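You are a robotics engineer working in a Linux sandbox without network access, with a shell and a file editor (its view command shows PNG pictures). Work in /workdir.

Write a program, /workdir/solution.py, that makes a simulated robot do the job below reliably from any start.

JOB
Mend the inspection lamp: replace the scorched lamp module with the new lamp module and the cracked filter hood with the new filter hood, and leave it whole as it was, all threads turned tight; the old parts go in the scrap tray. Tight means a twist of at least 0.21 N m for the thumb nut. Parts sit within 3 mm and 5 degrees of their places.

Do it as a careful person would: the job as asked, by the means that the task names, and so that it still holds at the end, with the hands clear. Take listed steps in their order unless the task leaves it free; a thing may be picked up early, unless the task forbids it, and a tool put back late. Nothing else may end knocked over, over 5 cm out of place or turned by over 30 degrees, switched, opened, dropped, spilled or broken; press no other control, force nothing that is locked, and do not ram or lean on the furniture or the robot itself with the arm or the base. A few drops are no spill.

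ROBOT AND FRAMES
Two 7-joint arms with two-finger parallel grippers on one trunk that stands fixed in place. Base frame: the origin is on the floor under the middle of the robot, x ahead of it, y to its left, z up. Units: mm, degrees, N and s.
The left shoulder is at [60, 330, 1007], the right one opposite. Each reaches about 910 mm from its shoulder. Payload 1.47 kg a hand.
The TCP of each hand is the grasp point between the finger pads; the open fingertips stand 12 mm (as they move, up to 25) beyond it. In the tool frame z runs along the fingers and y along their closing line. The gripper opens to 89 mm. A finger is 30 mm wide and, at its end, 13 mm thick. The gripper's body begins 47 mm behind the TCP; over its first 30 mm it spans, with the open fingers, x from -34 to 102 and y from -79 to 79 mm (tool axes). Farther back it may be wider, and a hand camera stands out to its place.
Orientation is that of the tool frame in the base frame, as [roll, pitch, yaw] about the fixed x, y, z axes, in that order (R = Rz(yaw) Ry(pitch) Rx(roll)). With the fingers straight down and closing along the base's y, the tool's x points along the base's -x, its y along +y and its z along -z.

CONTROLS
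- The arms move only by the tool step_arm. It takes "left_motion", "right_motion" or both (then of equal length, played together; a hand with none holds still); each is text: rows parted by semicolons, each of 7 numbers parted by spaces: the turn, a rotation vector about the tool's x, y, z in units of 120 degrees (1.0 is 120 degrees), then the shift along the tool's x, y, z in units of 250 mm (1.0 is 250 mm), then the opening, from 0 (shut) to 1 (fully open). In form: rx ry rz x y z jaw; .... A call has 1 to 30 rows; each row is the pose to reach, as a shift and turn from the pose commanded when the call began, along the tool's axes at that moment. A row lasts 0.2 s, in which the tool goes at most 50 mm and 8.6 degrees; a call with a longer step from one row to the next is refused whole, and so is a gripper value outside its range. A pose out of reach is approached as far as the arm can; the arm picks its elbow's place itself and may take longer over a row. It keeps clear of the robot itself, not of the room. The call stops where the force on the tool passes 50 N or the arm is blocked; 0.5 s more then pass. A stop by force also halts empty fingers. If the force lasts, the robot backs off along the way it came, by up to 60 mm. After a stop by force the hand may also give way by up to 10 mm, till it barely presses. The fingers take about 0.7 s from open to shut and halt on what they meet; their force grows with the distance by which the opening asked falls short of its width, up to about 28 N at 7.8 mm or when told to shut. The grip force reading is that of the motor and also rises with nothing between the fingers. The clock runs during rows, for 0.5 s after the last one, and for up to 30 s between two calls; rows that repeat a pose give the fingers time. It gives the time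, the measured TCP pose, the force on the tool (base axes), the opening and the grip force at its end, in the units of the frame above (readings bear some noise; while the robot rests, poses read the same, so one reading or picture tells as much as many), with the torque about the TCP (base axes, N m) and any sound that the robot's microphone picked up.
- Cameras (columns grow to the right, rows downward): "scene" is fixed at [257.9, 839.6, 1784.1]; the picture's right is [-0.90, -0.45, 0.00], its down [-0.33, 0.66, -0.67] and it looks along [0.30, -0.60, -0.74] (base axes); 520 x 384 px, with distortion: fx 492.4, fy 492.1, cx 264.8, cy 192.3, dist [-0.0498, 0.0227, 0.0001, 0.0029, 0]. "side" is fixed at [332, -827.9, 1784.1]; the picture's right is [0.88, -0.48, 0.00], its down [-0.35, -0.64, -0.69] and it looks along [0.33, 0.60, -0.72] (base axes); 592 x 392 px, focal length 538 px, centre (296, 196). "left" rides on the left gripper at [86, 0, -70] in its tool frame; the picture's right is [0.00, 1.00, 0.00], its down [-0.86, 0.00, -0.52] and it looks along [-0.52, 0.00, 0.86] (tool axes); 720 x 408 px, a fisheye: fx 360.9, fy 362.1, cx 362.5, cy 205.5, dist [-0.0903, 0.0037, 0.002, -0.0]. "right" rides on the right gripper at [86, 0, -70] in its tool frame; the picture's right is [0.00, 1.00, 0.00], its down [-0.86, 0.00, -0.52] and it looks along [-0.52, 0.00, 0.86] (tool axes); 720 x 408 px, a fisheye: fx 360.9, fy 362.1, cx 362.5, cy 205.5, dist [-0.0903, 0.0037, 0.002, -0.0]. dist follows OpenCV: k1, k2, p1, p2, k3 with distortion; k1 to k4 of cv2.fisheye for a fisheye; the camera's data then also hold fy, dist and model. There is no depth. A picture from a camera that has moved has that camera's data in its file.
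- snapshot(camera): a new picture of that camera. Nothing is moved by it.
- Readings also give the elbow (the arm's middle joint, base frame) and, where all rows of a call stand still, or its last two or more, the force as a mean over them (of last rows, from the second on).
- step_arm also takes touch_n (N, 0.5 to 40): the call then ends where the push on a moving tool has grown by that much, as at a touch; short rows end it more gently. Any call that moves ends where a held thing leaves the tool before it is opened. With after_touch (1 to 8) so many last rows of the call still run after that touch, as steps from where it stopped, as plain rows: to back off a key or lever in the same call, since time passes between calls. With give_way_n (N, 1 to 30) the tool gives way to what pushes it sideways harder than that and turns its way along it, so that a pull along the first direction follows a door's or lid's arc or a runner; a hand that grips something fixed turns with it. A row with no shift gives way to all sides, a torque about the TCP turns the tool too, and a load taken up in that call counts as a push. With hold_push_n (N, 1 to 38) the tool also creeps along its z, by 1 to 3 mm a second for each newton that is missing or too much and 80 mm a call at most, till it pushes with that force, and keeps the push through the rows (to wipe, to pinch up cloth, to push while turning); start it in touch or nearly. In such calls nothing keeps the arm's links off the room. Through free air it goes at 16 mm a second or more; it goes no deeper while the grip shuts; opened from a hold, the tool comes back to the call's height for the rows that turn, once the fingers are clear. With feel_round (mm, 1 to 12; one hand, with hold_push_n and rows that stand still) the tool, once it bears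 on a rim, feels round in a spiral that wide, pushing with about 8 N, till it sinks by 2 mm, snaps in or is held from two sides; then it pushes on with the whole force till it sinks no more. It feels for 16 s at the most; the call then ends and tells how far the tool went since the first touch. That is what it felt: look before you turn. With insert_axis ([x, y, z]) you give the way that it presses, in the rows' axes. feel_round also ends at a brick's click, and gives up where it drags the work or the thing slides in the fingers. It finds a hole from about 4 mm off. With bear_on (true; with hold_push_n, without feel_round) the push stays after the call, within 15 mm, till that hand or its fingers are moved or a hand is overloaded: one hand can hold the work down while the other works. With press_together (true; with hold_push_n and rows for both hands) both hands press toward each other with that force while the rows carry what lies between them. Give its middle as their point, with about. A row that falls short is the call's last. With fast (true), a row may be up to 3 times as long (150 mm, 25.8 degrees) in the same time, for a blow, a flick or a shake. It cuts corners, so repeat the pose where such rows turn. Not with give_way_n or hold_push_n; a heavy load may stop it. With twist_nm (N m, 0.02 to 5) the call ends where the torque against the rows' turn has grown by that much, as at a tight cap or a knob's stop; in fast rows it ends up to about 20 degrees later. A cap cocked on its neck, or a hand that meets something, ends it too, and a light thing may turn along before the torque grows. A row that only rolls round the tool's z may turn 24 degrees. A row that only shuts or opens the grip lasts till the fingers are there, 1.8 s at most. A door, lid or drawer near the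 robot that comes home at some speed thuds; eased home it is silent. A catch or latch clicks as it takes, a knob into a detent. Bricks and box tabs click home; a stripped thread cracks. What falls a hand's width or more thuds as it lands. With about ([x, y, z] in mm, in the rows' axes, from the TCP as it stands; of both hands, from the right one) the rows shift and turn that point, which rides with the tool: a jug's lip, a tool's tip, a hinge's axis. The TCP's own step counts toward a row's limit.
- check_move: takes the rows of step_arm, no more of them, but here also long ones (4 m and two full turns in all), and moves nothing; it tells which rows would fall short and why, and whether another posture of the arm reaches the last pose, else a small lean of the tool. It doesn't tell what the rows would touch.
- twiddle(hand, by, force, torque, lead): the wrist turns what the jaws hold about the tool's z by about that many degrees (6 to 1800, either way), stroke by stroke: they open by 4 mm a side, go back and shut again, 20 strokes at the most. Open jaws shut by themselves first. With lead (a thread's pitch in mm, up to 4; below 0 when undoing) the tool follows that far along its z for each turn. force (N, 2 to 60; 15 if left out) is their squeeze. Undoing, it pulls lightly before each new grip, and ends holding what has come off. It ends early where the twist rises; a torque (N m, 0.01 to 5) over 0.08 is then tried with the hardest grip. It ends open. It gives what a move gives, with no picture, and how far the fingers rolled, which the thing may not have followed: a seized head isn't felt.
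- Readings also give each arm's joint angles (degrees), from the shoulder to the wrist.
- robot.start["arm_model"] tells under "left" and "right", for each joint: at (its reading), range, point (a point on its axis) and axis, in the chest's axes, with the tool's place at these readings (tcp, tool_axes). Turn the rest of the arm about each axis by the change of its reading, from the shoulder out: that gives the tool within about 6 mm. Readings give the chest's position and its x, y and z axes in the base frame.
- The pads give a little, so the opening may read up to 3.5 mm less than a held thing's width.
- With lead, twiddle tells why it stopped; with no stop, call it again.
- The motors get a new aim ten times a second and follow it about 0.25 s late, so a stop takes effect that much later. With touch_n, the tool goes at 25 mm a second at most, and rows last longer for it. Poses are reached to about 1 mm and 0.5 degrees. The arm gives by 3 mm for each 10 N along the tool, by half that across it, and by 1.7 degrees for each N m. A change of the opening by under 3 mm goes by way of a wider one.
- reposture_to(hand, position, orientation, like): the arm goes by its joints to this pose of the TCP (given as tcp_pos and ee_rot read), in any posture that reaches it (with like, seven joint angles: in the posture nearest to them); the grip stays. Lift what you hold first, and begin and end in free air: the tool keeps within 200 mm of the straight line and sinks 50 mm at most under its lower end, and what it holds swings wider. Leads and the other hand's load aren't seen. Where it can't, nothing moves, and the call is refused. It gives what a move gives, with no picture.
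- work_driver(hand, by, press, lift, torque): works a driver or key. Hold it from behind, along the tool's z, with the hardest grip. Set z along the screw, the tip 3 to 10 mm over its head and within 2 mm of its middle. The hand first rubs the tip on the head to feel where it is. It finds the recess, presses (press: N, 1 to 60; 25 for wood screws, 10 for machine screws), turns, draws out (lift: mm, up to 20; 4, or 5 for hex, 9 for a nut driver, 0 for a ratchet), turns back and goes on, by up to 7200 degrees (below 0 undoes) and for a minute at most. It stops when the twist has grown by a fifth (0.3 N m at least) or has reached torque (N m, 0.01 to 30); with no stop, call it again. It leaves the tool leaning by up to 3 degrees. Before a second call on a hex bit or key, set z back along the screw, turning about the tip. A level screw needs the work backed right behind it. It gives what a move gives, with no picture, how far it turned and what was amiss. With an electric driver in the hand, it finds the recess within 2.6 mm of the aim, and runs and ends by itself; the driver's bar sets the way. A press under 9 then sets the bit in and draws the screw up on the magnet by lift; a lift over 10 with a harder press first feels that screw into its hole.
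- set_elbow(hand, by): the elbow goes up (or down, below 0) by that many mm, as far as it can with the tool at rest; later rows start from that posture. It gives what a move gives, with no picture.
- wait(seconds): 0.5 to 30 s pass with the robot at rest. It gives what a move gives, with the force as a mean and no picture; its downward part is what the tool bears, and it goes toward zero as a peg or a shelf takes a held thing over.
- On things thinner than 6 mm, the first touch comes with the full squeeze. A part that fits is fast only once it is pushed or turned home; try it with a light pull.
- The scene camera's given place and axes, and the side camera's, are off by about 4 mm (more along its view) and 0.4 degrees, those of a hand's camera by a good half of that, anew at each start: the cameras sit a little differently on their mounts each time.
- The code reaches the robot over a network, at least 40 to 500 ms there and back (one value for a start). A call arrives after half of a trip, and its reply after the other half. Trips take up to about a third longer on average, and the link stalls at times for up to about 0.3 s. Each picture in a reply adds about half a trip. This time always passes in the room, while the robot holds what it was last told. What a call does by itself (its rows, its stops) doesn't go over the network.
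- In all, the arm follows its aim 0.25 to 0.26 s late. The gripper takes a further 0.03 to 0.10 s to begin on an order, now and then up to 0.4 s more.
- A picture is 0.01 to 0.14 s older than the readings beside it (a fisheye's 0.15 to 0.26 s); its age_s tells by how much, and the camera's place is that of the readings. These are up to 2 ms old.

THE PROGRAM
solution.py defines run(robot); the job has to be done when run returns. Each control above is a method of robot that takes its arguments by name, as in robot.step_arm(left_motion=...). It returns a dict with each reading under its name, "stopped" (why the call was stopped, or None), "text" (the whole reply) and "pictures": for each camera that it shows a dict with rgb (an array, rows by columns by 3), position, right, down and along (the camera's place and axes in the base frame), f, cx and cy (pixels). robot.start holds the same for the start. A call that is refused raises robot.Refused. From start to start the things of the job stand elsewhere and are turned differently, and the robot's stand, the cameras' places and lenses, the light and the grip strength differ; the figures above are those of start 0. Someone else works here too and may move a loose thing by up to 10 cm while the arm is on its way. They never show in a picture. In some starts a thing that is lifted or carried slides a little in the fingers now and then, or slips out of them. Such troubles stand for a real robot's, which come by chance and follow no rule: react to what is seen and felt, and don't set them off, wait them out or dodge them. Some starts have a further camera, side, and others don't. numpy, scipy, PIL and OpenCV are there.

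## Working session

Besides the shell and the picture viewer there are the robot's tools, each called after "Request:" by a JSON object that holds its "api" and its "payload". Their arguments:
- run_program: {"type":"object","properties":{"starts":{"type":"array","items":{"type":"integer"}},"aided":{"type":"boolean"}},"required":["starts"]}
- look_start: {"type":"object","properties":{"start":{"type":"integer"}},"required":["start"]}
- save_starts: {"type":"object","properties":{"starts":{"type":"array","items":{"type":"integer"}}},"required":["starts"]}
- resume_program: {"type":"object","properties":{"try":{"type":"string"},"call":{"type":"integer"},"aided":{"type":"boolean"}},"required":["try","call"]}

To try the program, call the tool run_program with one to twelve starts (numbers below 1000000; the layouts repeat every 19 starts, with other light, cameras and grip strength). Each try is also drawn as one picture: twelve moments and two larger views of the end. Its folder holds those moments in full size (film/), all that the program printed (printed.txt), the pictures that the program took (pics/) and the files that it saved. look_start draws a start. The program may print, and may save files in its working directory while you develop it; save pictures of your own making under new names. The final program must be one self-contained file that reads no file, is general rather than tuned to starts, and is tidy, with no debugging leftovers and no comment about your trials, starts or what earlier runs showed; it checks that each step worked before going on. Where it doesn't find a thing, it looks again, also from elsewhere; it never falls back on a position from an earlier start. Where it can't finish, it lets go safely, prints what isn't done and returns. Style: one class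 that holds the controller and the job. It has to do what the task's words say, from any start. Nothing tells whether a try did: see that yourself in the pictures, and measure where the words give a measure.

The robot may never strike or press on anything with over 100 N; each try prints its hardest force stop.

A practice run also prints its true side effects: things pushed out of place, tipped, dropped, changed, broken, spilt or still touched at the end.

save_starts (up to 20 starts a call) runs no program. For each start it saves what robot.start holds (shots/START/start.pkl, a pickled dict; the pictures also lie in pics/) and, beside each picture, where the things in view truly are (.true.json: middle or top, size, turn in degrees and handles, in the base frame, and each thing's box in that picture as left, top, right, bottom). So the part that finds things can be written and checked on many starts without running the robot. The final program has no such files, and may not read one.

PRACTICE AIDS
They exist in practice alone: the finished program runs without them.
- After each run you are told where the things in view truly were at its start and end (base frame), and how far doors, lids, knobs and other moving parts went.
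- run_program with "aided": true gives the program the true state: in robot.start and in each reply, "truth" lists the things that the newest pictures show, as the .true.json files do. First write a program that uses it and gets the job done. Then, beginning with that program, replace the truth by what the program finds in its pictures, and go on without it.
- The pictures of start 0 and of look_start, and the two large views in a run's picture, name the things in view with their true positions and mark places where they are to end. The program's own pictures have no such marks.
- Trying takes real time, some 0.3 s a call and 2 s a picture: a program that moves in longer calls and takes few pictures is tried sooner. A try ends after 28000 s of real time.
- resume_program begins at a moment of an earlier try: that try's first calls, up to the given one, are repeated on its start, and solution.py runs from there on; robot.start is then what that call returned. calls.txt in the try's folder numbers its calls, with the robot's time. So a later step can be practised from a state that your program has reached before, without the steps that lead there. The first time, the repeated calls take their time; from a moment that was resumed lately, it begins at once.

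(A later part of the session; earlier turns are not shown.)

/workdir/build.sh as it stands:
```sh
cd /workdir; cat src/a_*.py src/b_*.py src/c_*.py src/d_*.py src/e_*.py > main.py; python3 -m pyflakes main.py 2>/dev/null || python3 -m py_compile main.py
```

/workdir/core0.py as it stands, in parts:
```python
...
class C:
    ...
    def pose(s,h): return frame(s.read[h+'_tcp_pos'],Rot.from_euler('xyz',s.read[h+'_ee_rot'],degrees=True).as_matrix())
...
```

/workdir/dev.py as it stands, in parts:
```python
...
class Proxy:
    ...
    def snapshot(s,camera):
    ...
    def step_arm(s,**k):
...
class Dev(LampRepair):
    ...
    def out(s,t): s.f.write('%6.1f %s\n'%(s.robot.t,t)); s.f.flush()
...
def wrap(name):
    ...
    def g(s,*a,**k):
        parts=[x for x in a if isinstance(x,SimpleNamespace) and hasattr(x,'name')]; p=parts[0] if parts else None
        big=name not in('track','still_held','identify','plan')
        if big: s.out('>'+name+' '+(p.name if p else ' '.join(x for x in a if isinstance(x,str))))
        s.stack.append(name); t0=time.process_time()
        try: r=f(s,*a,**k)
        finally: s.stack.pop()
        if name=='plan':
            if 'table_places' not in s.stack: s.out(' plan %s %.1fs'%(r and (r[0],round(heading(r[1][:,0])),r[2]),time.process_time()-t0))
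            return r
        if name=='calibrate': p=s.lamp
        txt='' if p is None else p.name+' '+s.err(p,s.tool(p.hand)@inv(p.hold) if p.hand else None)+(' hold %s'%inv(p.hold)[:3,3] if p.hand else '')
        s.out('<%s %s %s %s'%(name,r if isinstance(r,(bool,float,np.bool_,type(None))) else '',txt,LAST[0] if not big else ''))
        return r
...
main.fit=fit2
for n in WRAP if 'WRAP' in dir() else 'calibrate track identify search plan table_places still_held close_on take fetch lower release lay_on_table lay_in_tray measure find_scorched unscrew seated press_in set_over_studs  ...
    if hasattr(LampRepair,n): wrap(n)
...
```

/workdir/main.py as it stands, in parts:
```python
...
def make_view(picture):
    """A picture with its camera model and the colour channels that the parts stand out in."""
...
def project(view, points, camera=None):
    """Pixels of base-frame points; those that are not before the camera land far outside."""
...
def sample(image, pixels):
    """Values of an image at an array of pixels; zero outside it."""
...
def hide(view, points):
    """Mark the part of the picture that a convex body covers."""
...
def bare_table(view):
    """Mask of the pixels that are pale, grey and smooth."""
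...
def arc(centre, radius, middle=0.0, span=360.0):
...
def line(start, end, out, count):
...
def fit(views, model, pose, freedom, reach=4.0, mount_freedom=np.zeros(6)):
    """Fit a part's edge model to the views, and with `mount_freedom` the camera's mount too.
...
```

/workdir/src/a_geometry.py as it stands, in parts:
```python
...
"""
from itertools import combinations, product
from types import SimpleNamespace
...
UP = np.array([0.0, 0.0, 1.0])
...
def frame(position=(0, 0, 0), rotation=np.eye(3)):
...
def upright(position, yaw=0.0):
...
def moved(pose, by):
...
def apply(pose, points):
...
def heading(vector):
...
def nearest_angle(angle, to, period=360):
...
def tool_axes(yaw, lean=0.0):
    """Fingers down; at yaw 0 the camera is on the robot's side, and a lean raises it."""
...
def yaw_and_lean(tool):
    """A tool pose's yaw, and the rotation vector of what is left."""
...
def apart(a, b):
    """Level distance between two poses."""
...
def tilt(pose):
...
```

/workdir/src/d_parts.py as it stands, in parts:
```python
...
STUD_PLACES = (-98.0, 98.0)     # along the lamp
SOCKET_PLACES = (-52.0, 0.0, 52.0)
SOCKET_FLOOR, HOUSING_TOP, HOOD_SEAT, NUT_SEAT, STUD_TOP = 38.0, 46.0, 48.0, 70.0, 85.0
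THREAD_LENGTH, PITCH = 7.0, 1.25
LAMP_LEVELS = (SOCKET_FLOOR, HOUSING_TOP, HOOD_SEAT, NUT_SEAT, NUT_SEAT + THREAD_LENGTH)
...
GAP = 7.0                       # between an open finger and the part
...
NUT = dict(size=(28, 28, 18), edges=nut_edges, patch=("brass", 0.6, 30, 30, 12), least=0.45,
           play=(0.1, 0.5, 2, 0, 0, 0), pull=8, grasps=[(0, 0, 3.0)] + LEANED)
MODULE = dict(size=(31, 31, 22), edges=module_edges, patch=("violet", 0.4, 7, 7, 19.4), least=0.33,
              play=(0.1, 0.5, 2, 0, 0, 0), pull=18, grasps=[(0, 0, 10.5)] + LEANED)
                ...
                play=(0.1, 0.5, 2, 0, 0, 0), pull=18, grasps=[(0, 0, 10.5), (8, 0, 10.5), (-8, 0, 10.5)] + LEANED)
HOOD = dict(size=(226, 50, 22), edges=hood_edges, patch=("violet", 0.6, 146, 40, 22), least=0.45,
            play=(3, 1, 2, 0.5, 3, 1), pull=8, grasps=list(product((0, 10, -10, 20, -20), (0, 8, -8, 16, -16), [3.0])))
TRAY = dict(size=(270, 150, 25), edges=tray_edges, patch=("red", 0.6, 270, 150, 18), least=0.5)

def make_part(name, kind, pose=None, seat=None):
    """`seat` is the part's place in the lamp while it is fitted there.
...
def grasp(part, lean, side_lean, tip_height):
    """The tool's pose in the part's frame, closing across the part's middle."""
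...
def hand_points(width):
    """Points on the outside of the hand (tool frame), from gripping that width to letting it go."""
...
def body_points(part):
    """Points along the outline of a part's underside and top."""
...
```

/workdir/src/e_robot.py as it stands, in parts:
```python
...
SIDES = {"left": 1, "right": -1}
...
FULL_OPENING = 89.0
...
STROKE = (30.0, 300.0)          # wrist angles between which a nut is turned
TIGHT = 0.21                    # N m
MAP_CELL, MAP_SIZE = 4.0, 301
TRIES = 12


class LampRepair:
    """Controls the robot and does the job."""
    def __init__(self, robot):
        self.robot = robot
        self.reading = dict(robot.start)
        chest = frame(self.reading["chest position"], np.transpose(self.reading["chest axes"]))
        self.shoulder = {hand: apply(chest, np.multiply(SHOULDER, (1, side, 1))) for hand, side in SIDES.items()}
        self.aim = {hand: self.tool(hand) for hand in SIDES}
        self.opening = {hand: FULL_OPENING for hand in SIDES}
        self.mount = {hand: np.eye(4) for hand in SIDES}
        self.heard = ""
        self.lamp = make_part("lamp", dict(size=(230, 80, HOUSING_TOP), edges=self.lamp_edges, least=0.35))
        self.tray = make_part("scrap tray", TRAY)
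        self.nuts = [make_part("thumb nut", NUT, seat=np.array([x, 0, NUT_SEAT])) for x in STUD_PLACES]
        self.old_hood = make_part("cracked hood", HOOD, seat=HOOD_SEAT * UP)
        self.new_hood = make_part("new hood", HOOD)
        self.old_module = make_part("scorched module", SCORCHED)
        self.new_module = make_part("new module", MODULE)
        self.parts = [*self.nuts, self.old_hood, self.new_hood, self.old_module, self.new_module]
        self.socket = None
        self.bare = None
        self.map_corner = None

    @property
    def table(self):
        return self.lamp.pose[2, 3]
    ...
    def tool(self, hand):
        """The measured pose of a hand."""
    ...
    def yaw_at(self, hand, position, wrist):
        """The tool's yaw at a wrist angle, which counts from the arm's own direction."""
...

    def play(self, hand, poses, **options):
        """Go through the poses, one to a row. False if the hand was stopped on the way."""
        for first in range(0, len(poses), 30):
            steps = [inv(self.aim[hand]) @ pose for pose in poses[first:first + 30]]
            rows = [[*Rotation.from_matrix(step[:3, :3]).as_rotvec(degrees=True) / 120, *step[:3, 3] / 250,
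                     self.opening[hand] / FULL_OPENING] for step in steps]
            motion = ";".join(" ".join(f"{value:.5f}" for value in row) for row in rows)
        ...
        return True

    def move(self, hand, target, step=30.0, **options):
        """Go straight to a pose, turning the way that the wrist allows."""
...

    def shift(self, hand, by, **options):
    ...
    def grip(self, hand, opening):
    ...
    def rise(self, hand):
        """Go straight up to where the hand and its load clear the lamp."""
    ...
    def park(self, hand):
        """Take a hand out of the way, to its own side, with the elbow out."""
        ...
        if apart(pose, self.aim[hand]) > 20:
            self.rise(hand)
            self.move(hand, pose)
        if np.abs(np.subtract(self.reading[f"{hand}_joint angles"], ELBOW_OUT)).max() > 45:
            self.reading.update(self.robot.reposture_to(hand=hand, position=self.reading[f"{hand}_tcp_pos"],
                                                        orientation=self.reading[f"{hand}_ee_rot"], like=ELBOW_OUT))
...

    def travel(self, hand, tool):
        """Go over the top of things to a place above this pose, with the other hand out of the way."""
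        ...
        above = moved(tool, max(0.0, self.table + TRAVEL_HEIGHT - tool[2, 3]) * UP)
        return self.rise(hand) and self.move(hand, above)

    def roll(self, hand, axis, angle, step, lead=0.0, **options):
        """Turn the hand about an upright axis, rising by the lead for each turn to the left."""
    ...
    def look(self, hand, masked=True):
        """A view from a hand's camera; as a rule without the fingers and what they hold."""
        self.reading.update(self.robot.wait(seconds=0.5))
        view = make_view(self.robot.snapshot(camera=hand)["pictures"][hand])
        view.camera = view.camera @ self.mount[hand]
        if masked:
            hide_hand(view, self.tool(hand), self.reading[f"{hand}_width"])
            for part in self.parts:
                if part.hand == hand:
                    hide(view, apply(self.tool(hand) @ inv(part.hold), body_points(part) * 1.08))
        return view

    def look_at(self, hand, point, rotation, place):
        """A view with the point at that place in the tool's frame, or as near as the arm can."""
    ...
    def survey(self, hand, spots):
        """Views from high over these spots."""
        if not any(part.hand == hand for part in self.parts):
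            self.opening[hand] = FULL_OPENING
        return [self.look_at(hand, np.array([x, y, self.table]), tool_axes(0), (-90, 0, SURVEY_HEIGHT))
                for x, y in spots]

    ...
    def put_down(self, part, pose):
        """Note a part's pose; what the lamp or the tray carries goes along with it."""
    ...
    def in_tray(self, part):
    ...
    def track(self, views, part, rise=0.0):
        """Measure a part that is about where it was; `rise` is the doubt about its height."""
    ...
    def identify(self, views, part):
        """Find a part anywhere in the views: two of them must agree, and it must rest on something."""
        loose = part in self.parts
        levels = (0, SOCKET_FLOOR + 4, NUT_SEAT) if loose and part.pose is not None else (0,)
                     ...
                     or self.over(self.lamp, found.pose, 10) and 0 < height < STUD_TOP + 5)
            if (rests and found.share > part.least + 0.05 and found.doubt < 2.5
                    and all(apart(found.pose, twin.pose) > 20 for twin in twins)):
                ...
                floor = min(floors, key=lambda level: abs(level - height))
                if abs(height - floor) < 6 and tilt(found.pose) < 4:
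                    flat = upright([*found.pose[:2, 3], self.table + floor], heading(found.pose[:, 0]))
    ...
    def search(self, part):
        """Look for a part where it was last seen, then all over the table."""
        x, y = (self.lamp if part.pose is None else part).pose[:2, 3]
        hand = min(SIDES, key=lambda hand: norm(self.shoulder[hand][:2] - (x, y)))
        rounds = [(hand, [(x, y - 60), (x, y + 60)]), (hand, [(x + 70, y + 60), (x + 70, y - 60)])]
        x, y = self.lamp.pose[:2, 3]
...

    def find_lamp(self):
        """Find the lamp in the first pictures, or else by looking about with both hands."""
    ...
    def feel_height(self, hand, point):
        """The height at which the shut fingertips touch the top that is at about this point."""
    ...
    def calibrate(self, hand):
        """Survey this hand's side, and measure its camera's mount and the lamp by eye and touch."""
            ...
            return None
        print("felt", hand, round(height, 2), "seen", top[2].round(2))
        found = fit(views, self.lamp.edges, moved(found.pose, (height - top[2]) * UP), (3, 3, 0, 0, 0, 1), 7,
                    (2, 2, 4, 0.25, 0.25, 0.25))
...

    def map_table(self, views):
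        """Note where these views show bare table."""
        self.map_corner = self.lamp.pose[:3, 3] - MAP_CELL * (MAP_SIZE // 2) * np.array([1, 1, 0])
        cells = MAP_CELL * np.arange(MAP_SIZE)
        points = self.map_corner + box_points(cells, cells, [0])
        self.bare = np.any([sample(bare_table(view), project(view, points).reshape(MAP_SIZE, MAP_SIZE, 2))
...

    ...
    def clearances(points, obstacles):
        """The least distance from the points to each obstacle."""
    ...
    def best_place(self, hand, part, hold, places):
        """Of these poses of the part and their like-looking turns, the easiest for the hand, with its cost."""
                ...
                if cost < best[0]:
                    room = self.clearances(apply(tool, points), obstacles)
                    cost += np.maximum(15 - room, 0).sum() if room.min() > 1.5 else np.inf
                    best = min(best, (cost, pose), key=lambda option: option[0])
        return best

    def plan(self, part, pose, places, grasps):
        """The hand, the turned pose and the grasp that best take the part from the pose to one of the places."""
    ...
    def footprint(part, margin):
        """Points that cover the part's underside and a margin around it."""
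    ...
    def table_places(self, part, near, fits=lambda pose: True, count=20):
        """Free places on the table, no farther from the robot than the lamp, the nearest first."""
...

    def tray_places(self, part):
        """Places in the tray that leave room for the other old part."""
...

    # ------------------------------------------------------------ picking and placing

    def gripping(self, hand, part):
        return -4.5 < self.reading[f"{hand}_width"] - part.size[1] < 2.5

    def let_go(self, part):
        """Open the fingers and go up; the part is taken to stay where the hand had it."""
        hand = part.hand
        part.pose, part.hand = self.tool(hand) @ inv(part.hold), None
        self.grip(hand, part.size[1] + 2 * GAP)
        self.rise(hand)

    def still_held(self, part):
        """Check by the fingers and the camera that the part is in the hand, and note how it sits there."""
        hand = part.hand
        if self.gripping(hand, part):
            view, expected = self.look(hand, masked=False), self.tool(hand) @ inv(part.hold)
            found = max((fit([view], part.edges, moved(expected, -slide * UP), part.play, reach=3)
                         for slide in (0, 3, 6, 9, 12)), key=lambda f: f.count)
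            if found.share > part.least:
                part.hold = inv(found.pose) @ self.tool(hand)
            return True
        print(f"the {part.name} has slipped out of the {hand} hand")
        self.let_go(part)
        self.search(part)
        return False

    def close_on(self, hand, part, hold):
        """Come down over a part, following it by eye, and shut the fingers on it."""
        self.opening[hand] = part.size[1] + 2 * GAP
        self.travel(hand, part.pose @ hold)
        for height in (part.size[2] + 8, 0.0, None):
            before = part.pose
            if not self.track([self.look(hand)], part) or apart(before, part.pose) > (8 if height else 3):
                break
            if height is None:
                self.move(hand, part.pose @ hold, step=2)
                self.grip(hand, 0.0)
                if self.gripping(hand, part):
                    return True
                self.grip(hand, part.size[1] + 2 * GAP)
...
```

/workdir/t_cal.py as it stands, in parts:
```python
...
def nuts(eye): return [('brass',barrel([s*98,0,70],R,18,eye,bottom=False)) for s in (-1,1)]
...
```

```bash
cd /workdir && python3 - <<'E'
s=open('src/e_robot.py').read()
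def rep(a,b,cnt=1):
    global s
    assert s.count(a)>=1,a
    s=s.replace(a,b) if cnt==0 else s.replace(a,b,cnt)
a=s.index('    def play(self'); b=s.index('    def move(self')
s=s[:a]+'''    def nearest_hand(self, pose):
        return min(SIDES, key=lambda hand: norm(self.shoulder[hand][:2] - pose[:2, 3]))

    def load(self, hand):
        """The part that a hand holds, if any."""
        return next((part for part in self.parts if part.hand == hand), None)

    def held_pose(self, part):
        return self.tool(part.hand) @ inv(part.hold)

    def check_load(self, hand):
        """Break off whatever is going on if the fingers have lost their part."""
        part = self.load(hand)
        if part and self.reading[f"{hand}_width"] < part.size[1] / 2:
            part.pose, part.hand, part.seat = self.held_pose(part), None, None
            raise InterruptedError(f"the {part.name} has slipped out of the {hand} hand")

    def play(self, hand, poses, **options):
        """Go through the poses, one to a row. False if the hand was stopped or fell short on the way."""
        for first in range(0, len(poses), 30):
            steps = [inv(self.aim[hand]) @ pose for pose in poses[first:first + 30]]
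            rows = [[*Rotation.from_matrix(step[:3, :3]).as_rotvec(degrees=True) / 120, *step[:3, 3] / 250,
                     self.opening[hand] / FULL_OPENING] for step in steps]
            motion = ";".join(" ".join(f"{value:.5f}" for value in row) for row in rows)
            reply = self.robot.step_arm(**{f"{hand}_motion": motion}, **options)
            self.reading.update(reply)
            self.heard += "".join(line for line in reply["text"].splitlines() if line.startswith("heard"))
            through = not reply["stopped"] and "out of reach" not in reply["text"]
            asked, measured = self.aim[hand] @ steps[-1], self.tool(hand)
            if through and "hold_push_n" not in options:
                trust = 0.8 if norm(steps[-1][:3, 3]) > 20 else 0.35    # short moves mostly add scatter
                self.aim[hand] = moved(asked, trust * (measured - asked)[:3, 3])
            else:
                self.aim[hand] = measured
            self.check_load(hand)
            if not through:
                return False
        return True

'''+s[b:]
rep('''        return self.rise(hand) and self.move(hand, above)
''','''        if self.rise(hand) and self.move(hand, above):
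            return True
        self.park(hand)
        return self.move(hand, above)
''')
rep('''        view = make_view(self.robot.snapshot(camera=hand)["pictures"][hand])
''','''        self.check_load(hand)
        view = make_view(self.robot.snapshot(camera=hand)["pictures"][hand])
''')
rep('''            for part in self.parts:
                if part.hand == hand:
                    hide(view, apply(self.tool(hand) @ inv(part.hold), body_points(part) * 1.08))
''','''            if self.load(hand):
                hide(view, apply(self.held_pose(self.load(hand)), body_points(self.load(hand)) * 1.08))
''')
rep('''        if not any(part.hand == hand for part in self.parts):
            self.opening[hand] = FULL_OPENING
''','''        self.rise(hand)
        if not self.load(hand):
            self.opening[hand] = FULL_OPENING
''')
rep("loose = part in self.parts","loose = part is not self.lamp and part is not self.tray")
rep("found.share > part.least + 0.05","found.share > part.least + 0.1")
rep("if abs(height - floor) < 6 and tilt(found.pose) < 4:","if abs(height - floor) < (3 if floors is LAMP_LEVELS else 6) and tilt(found.pose) < 4:")
rep('''        x, y = (self.lamp if part.pose is None else part).pose[:2, 3]
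        hand = min(SIDES, key=lambda hand: norm(self.shoulder[hand][:2] - (x, y)))
''','''        last = (self.lamp if part.pose is None else part).pose
        hand, (x, y) = self.nearest_hand(last), last[:2, 3]
''')
rep('''        print("felt", hand, round(height, 2), "seen", top[2].round(2))
''','')
rep('''                    room = self.clearances(apply(tool, points), obstacles)
                    cost += np.maximum(15 - room, 0).sum() if room.min() > 1.5 else np.inf
''','''                    outside = apply(tool, points)
                    room = self.clearances(outside, obstacles)
                    cost += np.maximum(15 - room, 0).sum() if room.min() > 1.5 else np.inf
                    cost += 0.1 * max(0, outside[:, 0].max() - self.bench_depth)
''')
rep('''        self.map_corner = None

''','''        self.map_corner = None
        self.bench_depth = None

''')
rep('''        cells = MAP_CELL * np.arange(MAP_SIZE)
''','''        self.bench_depth = self.lamp.pose[0, 3] + 130
        cells = MAP_CELL * np.arange(MAP_SIZE)
''')
rep('''"""Note where these views show bare table."""''','''"""Note where these views show bare table; far behind the lamp, tall things may stand."""''')
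a=s.index('    # ------------------------------------------------------------ picking and placing')
s=s[:a]+'''    # ------------------------------------------------------------ picking and placing

    def gripping(self, hand, part):
        return -4.5 < self.reading[f"{hand}_width"] - part.size[1] < 2.5

    def take_hold(self, hand, part, hold):
        """Note that the shut fingers have the part, centred between them and squared up as in `hold`."""
        in_hand = inv(self.tool(hand)) @ part.pose
        part.hand, part.hold = hand, inv(frame(in_hand[:3, 3] * (1, 0, 1), hold[:3, :3].T))

    def let_go(self, part):
        """Open the fingers and go up; the part is taken to stay where the hand had it."""
        hand = part.hand
        part.pose, part.hand = self.held_pose(part), None
        self.grip(hand, part.size[1] + 2 * GAP)
        self.rise(hand)

    def sits_well(self, part):
        """See how the held part sits in the fingers; true if squarely and deep enough to be fitted."""
        view, expected = self.look(part.hand, masked=False), self.held_pose(part)
        found = max((fit([view], part.edges, moved(expected, -slide * UP), part.play, reach=3)
                     for slide in (0, 3, 6, 9, 12)), key=lambda f: f.count)
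        if found.share < part.least:
            return False
        part.hold = inv(found.pose) @ self.tool(part.hand)
        overlap = part.size[2] - apply(part.hold, hand_points(part.size[1]))[:, 2].min()
        return self.gripping(part.hand, part) and overlap > 5

    def close_on(self, hand, part, hold):
        """Come down over a part, following it by eye, and shut the fingers on it."""
        self.opening[hand] = part.size[1] + 2 * GAP
        self.travel(hand, part.pose @ hold)
        for height in (part.size[2] + 8, 0.0, None):
            before = part.pose
            if not self.track([self.look(hand)], part) or apart(before, part.pose) > (8 if height else 3):
                break
            if height is None:
                self.move(hand, part.pose @ hold, step=2)
                self.grip(hand, 0.0)
                if self.gripping(hand, part):
                    return True
                self.grip(hand, part.size[1] + 2 * GAP)
            elif not self.move(hand, moved(part.pose @ hold, height * UP), step=10 if height else 3, touch_n=5):
                break
        print(f"the {part.name} is not where it was")
        self.search(part)
        return False

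    def lift(self, part):
        """Draw the gripped part up, unless it sticks."""
        hand = part.hand
        if not self.shift(hand, 24 * UP, step=2.5, touch_n=part.pull):
            print(f"the {part.name} does not come free")
            self.move(hand, part.pose @ part.hold, step=2, touch_n=5)
            self.let_go(part)
            return False
        part.seat = None
        self.rise(hand)
        self.sits_well(part)
        return True

    def fetch(self, part, places):
        """Pick a part up so that it can go to one of the places; if no grasp does that, move it nearer."""
        choice, stops = self.plan(part, part.pose, places, part.grasps), None
        if choice is None and places:
            plain = [g for g in part.grasps if g[1] == 0 and (g[0] == 0 or not part.round)]
            stops = self.table_places(part, frame((part.pose + places[0])[:3, 3] / 2),
                                      lambda pose: self.plan(part, pose, places, plain))
            choice = self.plan(part, part.pose, stops, part.grasps)
        if choice is None:
            print(f"no hand can take the {part.name} from where it seems to be")
            self.search(part)
            return False
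        hand, part.pose, (lean, side_lean, tip_height) = choice
        if not self.close_on(hand, part, grasp(part, lean, side_lean, tip_height)):
            return False
        self.take_hold(hand, part, grasp(part, lean, 0, tip_height))
        if self.lift(part) and stops:
            self.lay_on_table(part, stops)
        return part.hand is not None

    def carry(self, part, places):
        """Carry the held part over the easiest of the places and give that place; None if that fails."""
        _, place = self.best_place(part.hand, part, part.hold, places)
        return place if place is not None and self.travel(part.hand, place @ part.hold) else None

    def lower(self, part, place, entry=0.0):
        """Lower the held part till it touches, and give how far over the place it is then.

        `entry` is the height at which it may first meet something.
        """
        hand = part.hand
        if self.move(hand, moved(place @ part.hold, (entry + 14) * UP), step=10, touch_n=6):
            self.sits_well(part)
            self.move(hand, moved(place @ part.hold, (entry + 4) * UP), step=4, touch_n=5)
            self.move(hand, moved(place @ part.hold, -4 * UP), step=1.2, touch_n=4)
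        return self.held_pose(part)[2, 3] - place[2, 3]

    def release(self, part, place):
        """Let the part go and see that it has come to rest at the place."""
        hand = part.hand
        self.let_go(part)
        part.pose = place
        if not (self.track([self.look(hand)], part, rise=0 if part.round else 2)
                and norm((part.pose - place)[:3, 3]) < 3):
            self.search(part)
        return apart(part.pose, place) < 3.5 and abs(part.pose[2, 3] - place[2, 3]) < 3

    def lay_on_table(self, part, places):
        """Lay the held part on one of these places, after a last look that it is bare."""
        while places:
            place = self.carry(part, places)
            if place is None:
                break
            self.sits_well(part)
            view = self.look(part.hand)
            pixels = project(view, apply(place, self.footprint(part, 22)))
            if (sample(view.clear, pixels) > sample(bare_table(view), pixels)).mean() < 0.02:
                if abs(self.lower(part, place)) < 4.5:
                    self.release(part, place)
                    return
            places = [other for other in places if apart(other, place) > 45]

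    def measure(self, thing, part, places):
        """Measure the lamp or the tray with the hand that holds the part, looking past it from the side."""
        for _ in range(2):
            _, place = self.best_place(part.hand, part, part.hold, places())
            if place is None:
                break
            rotation = (place @ part.hold)[:3, :3]
            point, aside = apply(thing.pose, thing.size[2] * UP), np.sign(rotation[0, 1]) * (thing.size[1] / 2 + 55)
            if self.track([self.look_at(part.hand, point, rotation, (ahead, aside, 135)) for ahead in (45, -5)], thing):
                return True
            print(f"the {thing.name} is not where it was")
            self.search(thing)
        return False

    def bring(self, part, places, deliver, done):
        """Fetch and deliver a part until that is done, whatever goes wrong on the way."""
        for _ in range(TRIES):
            try:
                if done():
                    return
                if part.hand or self.fetch(part, places()):
                    deliver()
                if part.hand:
                    self.lay_on_table(part, self.table_places(part, self.aim[part.hand]))
            except InterruptedError as slip:
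                print(slip)
                self.search(part)
        if not done():
            raise RuntimeError(f"the {part.name} could not be brought to its place")

    def set_aside(self, part):
        """Put a part on the table, near where it is."""
        near = moved(part.pose, (-60, 0, 0))
        self.bring(part, lambda: self.table_places(part, near),
                   lambda: self.lay_on_table(part, self.table_places(part, near)),
                   lambda: part.hand is None and part.pose[2, 3] < self.table + 6)

    def scrap(self, part):
        """Put a part in the tray."""
        def places():
            return self.tray_places(part)

        def deliver():
            place = self.carry(part, places()) if self.measure(self.tray, part, places) else None
            if place is not None:
                self.sits_well(part)
                if self.lower(part, place) < 6:
                    self.release(part, place)

        self.bring(part, places, deliver, lambda: part.hand is None and self.in_tray(part))

    def fit_part(self, part, seat, seat_it):
        """Bring a part to its seat in the lamp; `seat_it` sets it in there."""
        def places():
            return [self.lamp.pose @ frame(seat)]

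        def deliver():
            place = self.carry(part, places()) if self.measure(self.lamp, part, places) else None
            if place is not None and self.sits_well(part) and seat_it(part, place):
                part.seat = seat

        self.bring(part, places, deliver, lambda: part.seat is not None)

    # ------------------------------------------------------------ the module and the hood

    def find_scorched(self):
        """See which of the three modules in the open lamp is the scorched one."""
        hand = self.nearest_hand(self.lamp.pose)
        self.opening[hand] = FULL_OPENING
        seats = [np.array([x, 0, SOCKET_FLOOR]) for x in SOCKET_PLACES]
        for ahead in (20, 60, -10):
            view = self.look_at(hand, apply(self.lamp.pose, HOUSING_TOP * UP), tool_axes(0), (ahead, 0, 140))
            tops = [apply(self.lamp.pose, arc(seat + 21 * UP, 9)[:, :3]) for seat in seats]
            light = [np.median(sample(view.rgb, project(view, top))) for top in tops]
            dullest, *sound = np.argsort(light)
            if light[dullest] < 0.6 * light[sound[0]]:
                self.socket = self.old_module.seat = seats[dullest]
                self.parts += [make_part("sound module", MODULE, seat=seats[k]) for k in sound]
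                self.put_down(self.lamp, self.lamp.pose)
                self.track([view], self.lamp)
                return
            self.search(self.lamp)
        raise RuntimeError("no module looks scorched")

    def push_down(self, part, place, force):
        """Push the held part toward its place, feeling round if it stays on a rim; gives the height left."""
        hand = part.hand
        self.play(hand, [self.aim[hand]] * 3, hold_push_n=force)
        if self.held_pose(part)[2, 3] - place[2, 3] > 4:
            self.play(hand, [self.aim[hand]] * 5, hold_push_n=force, feel_round=3.5)
        return self.held_pose(part)[2, 3] - place[2, 3]

    def press_in(self, module, place):
        """Press the held module into its socket till it snaps in."""
        entry, self.heard = HOUSING_TOP - SOCKET_FLOOR, ""
        if self.lower(module, place, entry) < entry + 4:
            for force in (15, 20):
                if "snap" not in self.heard:
                    self.push_down(module, place, force)
        return "snap" in self.heard and self.release(module, place)

    def set_over_studs(self, hood, place):
        """Ease the held hood down over both studs."""
        entry = STUD_TOP - NUT_SEAT + 4
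        for miss in NEAR_MISSES:
            if self.lower(hood, place @ frame(miss), entry) < entry - 4:
                return self.release(hood, place)
            self.shift(hood.hand, 8 * UP, step=3)
        return False

    # ------------------------------------------------------------ the thumb nuts

    def nut_grip(self, hand, underside, wrist):
        """The tool's pose for gripping a nut on a stud at that wrist angle."""
        return upright(underside, self.yaw_at(hand, underside, wrist)) @ grasp(self.nuts[0], *NUT["grasps"][0])

    def straddle(self, hand, nut, wrist):
        """Measure a nut on its stud from two sides and bring the open fingers down around it."""
        self.opening[hand] = nut.size[1] + 2 * GAP
        for _ in range(3):
            top = apply(nut.pose, nut.size[2] * UP)
            views = [self.look_at(hand, top, tool_axes(self.yaw_at(hand, top, angle)), (0, 0, 60))
                     for angle in (wrist + 180 * np.sign(165 - wrist), wrist)]
            if (self.track(views, self.lamp) and self.track(views, nut)
                    and self.move(hand, self.nut_grip(hand, nut.pose[:3, 3], wrist), step=4, touch_n=5)):
                return
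            self.search(self.lamp)
        raise RuntimeError("the fingers do not get around a thumb nut")

    def grip_nut(self, hand, nut, wrist):
        """Swing the open fingers about a nut to that wrist angle and shut them."""
        axis = nut.pose[:3, 3]
        now = self.yaw_at(hand, axis, 180 + self.reading[f"{hand}_joint angles"][6])
        swing = self.yaw_at(hand, axis, wrist) - nearest_angle(yaw_and_lean(self.aim[hand])[0], now)
        if abs(swing) > 5:
            self.roll(hand, axis, swing, 22.5)
        self.move(hand, self.nut_grip(hand, axis, wrist), step=2)
        self.grip(hand, 0.0)
        if not self.gripping(hand, nut):
            self.grip(hand, FULL_OPENING / 2)
            self.straddle(hand, nut, wrist)
            self.grip(hand, 0.0)

    def turn_nut(self, hand, nut, angle, step, **options):
        """Turn the gripped nut, following its thread; false if the twist stopped it."""
        before = self.tool(hand)
        through = self.roll(hand, nut.pose[:3, 3], angle, step, PITCH, **options)
        turned = nearest_angle(heading(self.tool(hand)[:, 0]) - heading(before[:, 0]), angle / 2)
        height = np.clip(nut.seat[2] + turned / 360 * PITCH, NUT_SEAT, NUT_SEAT + THREAD_LENGTH)
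        nut.pose, nut.seat[2] = moved(nut.pose, (height - nut.seat[2]) * UP), height
        return through

    def take_nut_off(self, nut):
        """Turn a nut off its stud, stroke by stroke, and set it aside."""
        hand = self.nearest_hand(nut.pose)
        first, last = STROKE[::SIDES[hand]]
        self.straddle(hand, nut, first)
        for _ in range(STROKES):
            self.grip_nut(hand, nut, first)
            self.turn_nut(hand, nut, abs(last - first), 22.5)
            if nut.seat[2] == NUT_SEAT + THREAD_LENGTH:
                if self.shift(hand, 4 * UP, step=0.8, touch_n=4):
                    nut.pose = upright(nut.pose[:3, 3] + 4 * UP, self.yaw_at(hand, nut.pose[:3, 3], last))
                    self.take_hold(hand, nut, grasp(nut, *NUT["grasps"][0]))
                    nut.seat = None
                    return self.set_aside(nut)
                self.move(hand, self.nut_grip(hand, nut.pose[:3, 3], last), step=2)
            self.grip(hand, nut.size[1] + 2 * GAP)
        raise RuntimeError("a thumb nut does not come off")

    def start_on_stud(self, nut, place):
        """Set the held nut over its stud, down to where the thread begins, and open the fingers."""
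        hand, entry = nut.hand, STUD_TOP - NUT_SEAT - THREAD_LENGTH
        self.move(hand, moved(place @ nut.hold, 32 * UP), step=10, touch_n=6)
        foot = moved(place, (self.table - place[2, 3]) * UP)
        stud = fit([self.look(hand)], stud_edges, foot, (1, 1, 0, 0, 0, 0), reach=2.5)
        if stud.share > 0.4:
            place = moved(place, (stud.pose - foot)[:3, 3])
        for miss in NEAR_MISSES:
            height = self.lower(nut, place @ frame(miss), entry)
            if 3 < height < entry + 3:
                height = self.push_down(nut, place, 8)
            if height < 3:
                nut.pose, nut.hand = upright([*self.held_pose(nut)[:2, 3], place[2, 3]]), None
                self.grip(hand, nut.size[1] + 2 * GAP)
                return True
            self.shift(hand, 8 * UP, step=3)
        return False

    def screw_down(self, nut):
        """Run the nut that sits on its stud down and tighten it; true if it is then tight on the hood."""
        hand = min(SIDES, key=lambda hand: apart(self.aim[hand], nut.pose))
        first, last = STROKE[::-SIDES[hand]]
        twists, tight = [TIGHT + extra for extra in (0.07, 0.07, 0.05, 0.03, 0.015)], False
        for _ in range(STROKES):
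            self.grip_nut(hand, nut, first)
            if not self.turn_nut(hand, nut, -abs(last - first), 12, twist_nm=0.12):
                self.grip(hand, nut.size[1] + 2 * GAP)
                self.grip_nut(hand, nut, (first + last) / 2)
                tight = not self.turn_nut(hand, nut, -40, 2, twist_nm=twists.pop(0))
            self.grip(hand, nut.size[1] + 2 * GAP)
            if tight or not twists:
                break
        self.shift(hand, 30 * UP, step=10)
        top = self.feel_height(hand, apply(nut.pose, nut.size[2] * UP))
        self.rise(hand)
        if top is not None:
            nut.seat[2] = np.clip(top - nut.size[2] - self.table, NUT_SEAT, NUT_SEAT + THREAD_LENGTH)
        self.put_down(self.lamp, self.lamp.pose)
        return tight and top is not None and nut.seat[2] < NUT_SEAT + 1.5

    def put_nut_on(self, nut, along):
        """Put a nut on the stud at that place along the lamp and tighten it; start afresh if it jams."""
        for attempt in range(3):
            if attempt:
                print("a thumb nut is not tight on the hood")
                self.take_nut_off(nut)
            self.fit_part(nut, np.array([along, 0, NUT_SEAT + THREAD_LENGTH]), self.start_on_stud)
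            if self.screw_down(nut):
                return
        raise RuntimeError("a thumb nut does not get tight on the hood")

    # ------------------------------------------------------------ the job

    def get_bearings(self):
        self.find_lamp()
        self.park("right")
        views = []
        for hand in ("right", "left"):
            for _ in range(3):
                survey = self.calibrate(hand)
                if survey:
                    views += survey
                    break
                self.search(self.lamp)
            else:
                raise RuntimeError(f"the {hand} hand does not find the lamp where its camera shows it")
        self.map_table(views)
        for part in (self.tray, self.new_hood, self.new_module):
            if not self.identify(views, part):
                self.search(part)

    def inspect(self):
        """Look once more at the lamp and at the old parts, which must still lie in the tray."""
        for things in ([self.lamp], [self.tray, self.old_hood, self.old_module]):
            x, y = things[0].pose[:2, 3]
            views = self.survey(self.nearest_hand(things[0].pose), [(x, y - 40), (x, y + 40)])
            for thing in things:
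                if not self.track(views, thing):
                    self.search(thing)
        self.scrap(self.old_hood)
        self.scrap(self.old_module)

    def steps(self):
        return [("look the work over", self.get_bearings),
                *[("take a thumb nut off", partial(self.take_nut_off, nut)) for nut in self.nuts[::-1]],
                ("put the cracked hood in the tray", partial(self.scrap, self.old_hood)),
                ("find the scorched module", self.find_scorched),
                ("put the scorched module in the tray", partial(self.scrap, self.old_module)),
                ("fit the new module", lambda: self.fit_part(self.new_module, self.socket, self.press_in)),
                ("fit the new hood", partial(self.fit_part, self.new_hood, HOOD_SEAT * UP, self.set_over_studs)),
                *[("put a thumb nut on and tighten it", partial(self.put_nut_on, nut, along))
                  for nut, along in zip(self.nuts[::-1], STUD_PLACES[::-1])],
                ("check the finished work", self.inspect)]

    def clear_hand(self, hand):
        """Set down what a hand still holds, or open it, and take it out of the way."""
        part = self.load(hand)
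        if part:
            self.lay_on_table(part, self.table_places(part, self.aim[hand]))
        if part and part.hand:
            self.shift(hand, (self.table - self.held_pose(part)[2, 3] - 4) * UP, step=4, touch_n=4)
            self.let_go(part)
        self.grip(hand, max(self.opening[hand], self.reading[f"{hand}_width"] + GAP).clip(0, FULL_OPENING))
        self.park(hand)

    def run(self):
        steps = self.steps()
        try:
            while steps:
                steps[0][1]()
                steps.pop(0)
            print("the lamp is mended")
        except Exception as trouble:
            print(f"cannot go on: {trouble}")
            print("not done: " + "; ".join(name for name, _ in steps))
        for hand in sorted(SIDES, key=lambda hand: self.aim[hand][2, 3]):
            try:
                self.clear_hand(hand)
            except Exception as trouble:
                print(f"the {hand} hand is not clear: {trouble}")


def run(robot):
    LampRepair(robot).run()
'''
s=s.replace('''        self.grip(hand, max(self.opening[hand], self.reading[f"{hand}_width"] + GAP).clip(0, FULL_OPENING))
''','''        if self.opening[hand] == 0:
            self.grip(hand, self.reading[f"{hand}_width"] + 2 * GAP)
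''')
rep('''TRIES = 12
''','''NEAR_MISSES = [(0, 0, 0), (1.5, 0, 0), (-1.5, 0, 0), (0, 1.5, 0), (0, -1.5, 0)]
TRIES, STROKES = 12, 18
''')
open('src/e_robot.py','w').write(s)
d=open('src/d_parts.py').read()
d=d.replace("19.4), least=0.33","19.4), least=0.27").replace("146, 40, 22), least=0.45","146, 40, 22), least=0.45").replace("270, 150, 18), least=0.5","270, 150, 18), least=0.45")
open('src/d_parts.py','w').write(d)
d=open('src/a_geometry.py').read()
d=d.replace("from itertools","from functools import partial\nfrom itertools")
open('src/a_geometry.py','w').write(d)
d=open('dev.py').read()
d=d.replace("big=name not in('track','still_held','identify','plan')","big=name not in('track','sits_well','identify','plan','feel_height')")
d=d.replace("'calibrate track identify search plan table_places still_held close_on take fetch lower release lay_on_table lay_in_tray measure find_scorched unscrew seated press_in set_over_studs start_on_stud screw_down tighten measure_stud set_upright inspect'","'calibrate track identify search plan table_places sits_well close_on lift fetch lower release lay_on_table measure find_scorched take_nut_off straddle press_in push_down set_over_studs start_on_stud screw_down feel_height set_upright inspect'")
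d=d.replace("""        try: r=f(s,*a,**k)
""","""        try: r=f(s,*a,**k)
        except Exception as e:
            if not getattr(e,'seen',0): e.seen=1; s.out('EXC %r'%e+('' if isinstance(e,(InterruptedError,RuntimeError)) else traceback.format_exc()))
            raise
""")
open('dev.py','w').write(d)
E
sed -i 's/edges=self.lamp_edges, least=0.35/edges=self.lamp_edges, least=0.3/' src/e_robot.py; bash build.sh; grep -n "seat=" src/e_robot.py
```

```text
32:        self.nuts = [make_part("thumb nut", NUT, seat=np.array([x, 0, NUT_SEAT])) for x in STUD_PLACES]
33:        self.old_hood = make_part("cracked hood", HOOD, seat=HOOD_SEAT * UP)
650:                self.parts += [make_part("sound module", MODULE, seat=seats[k]) for k in sound]
```

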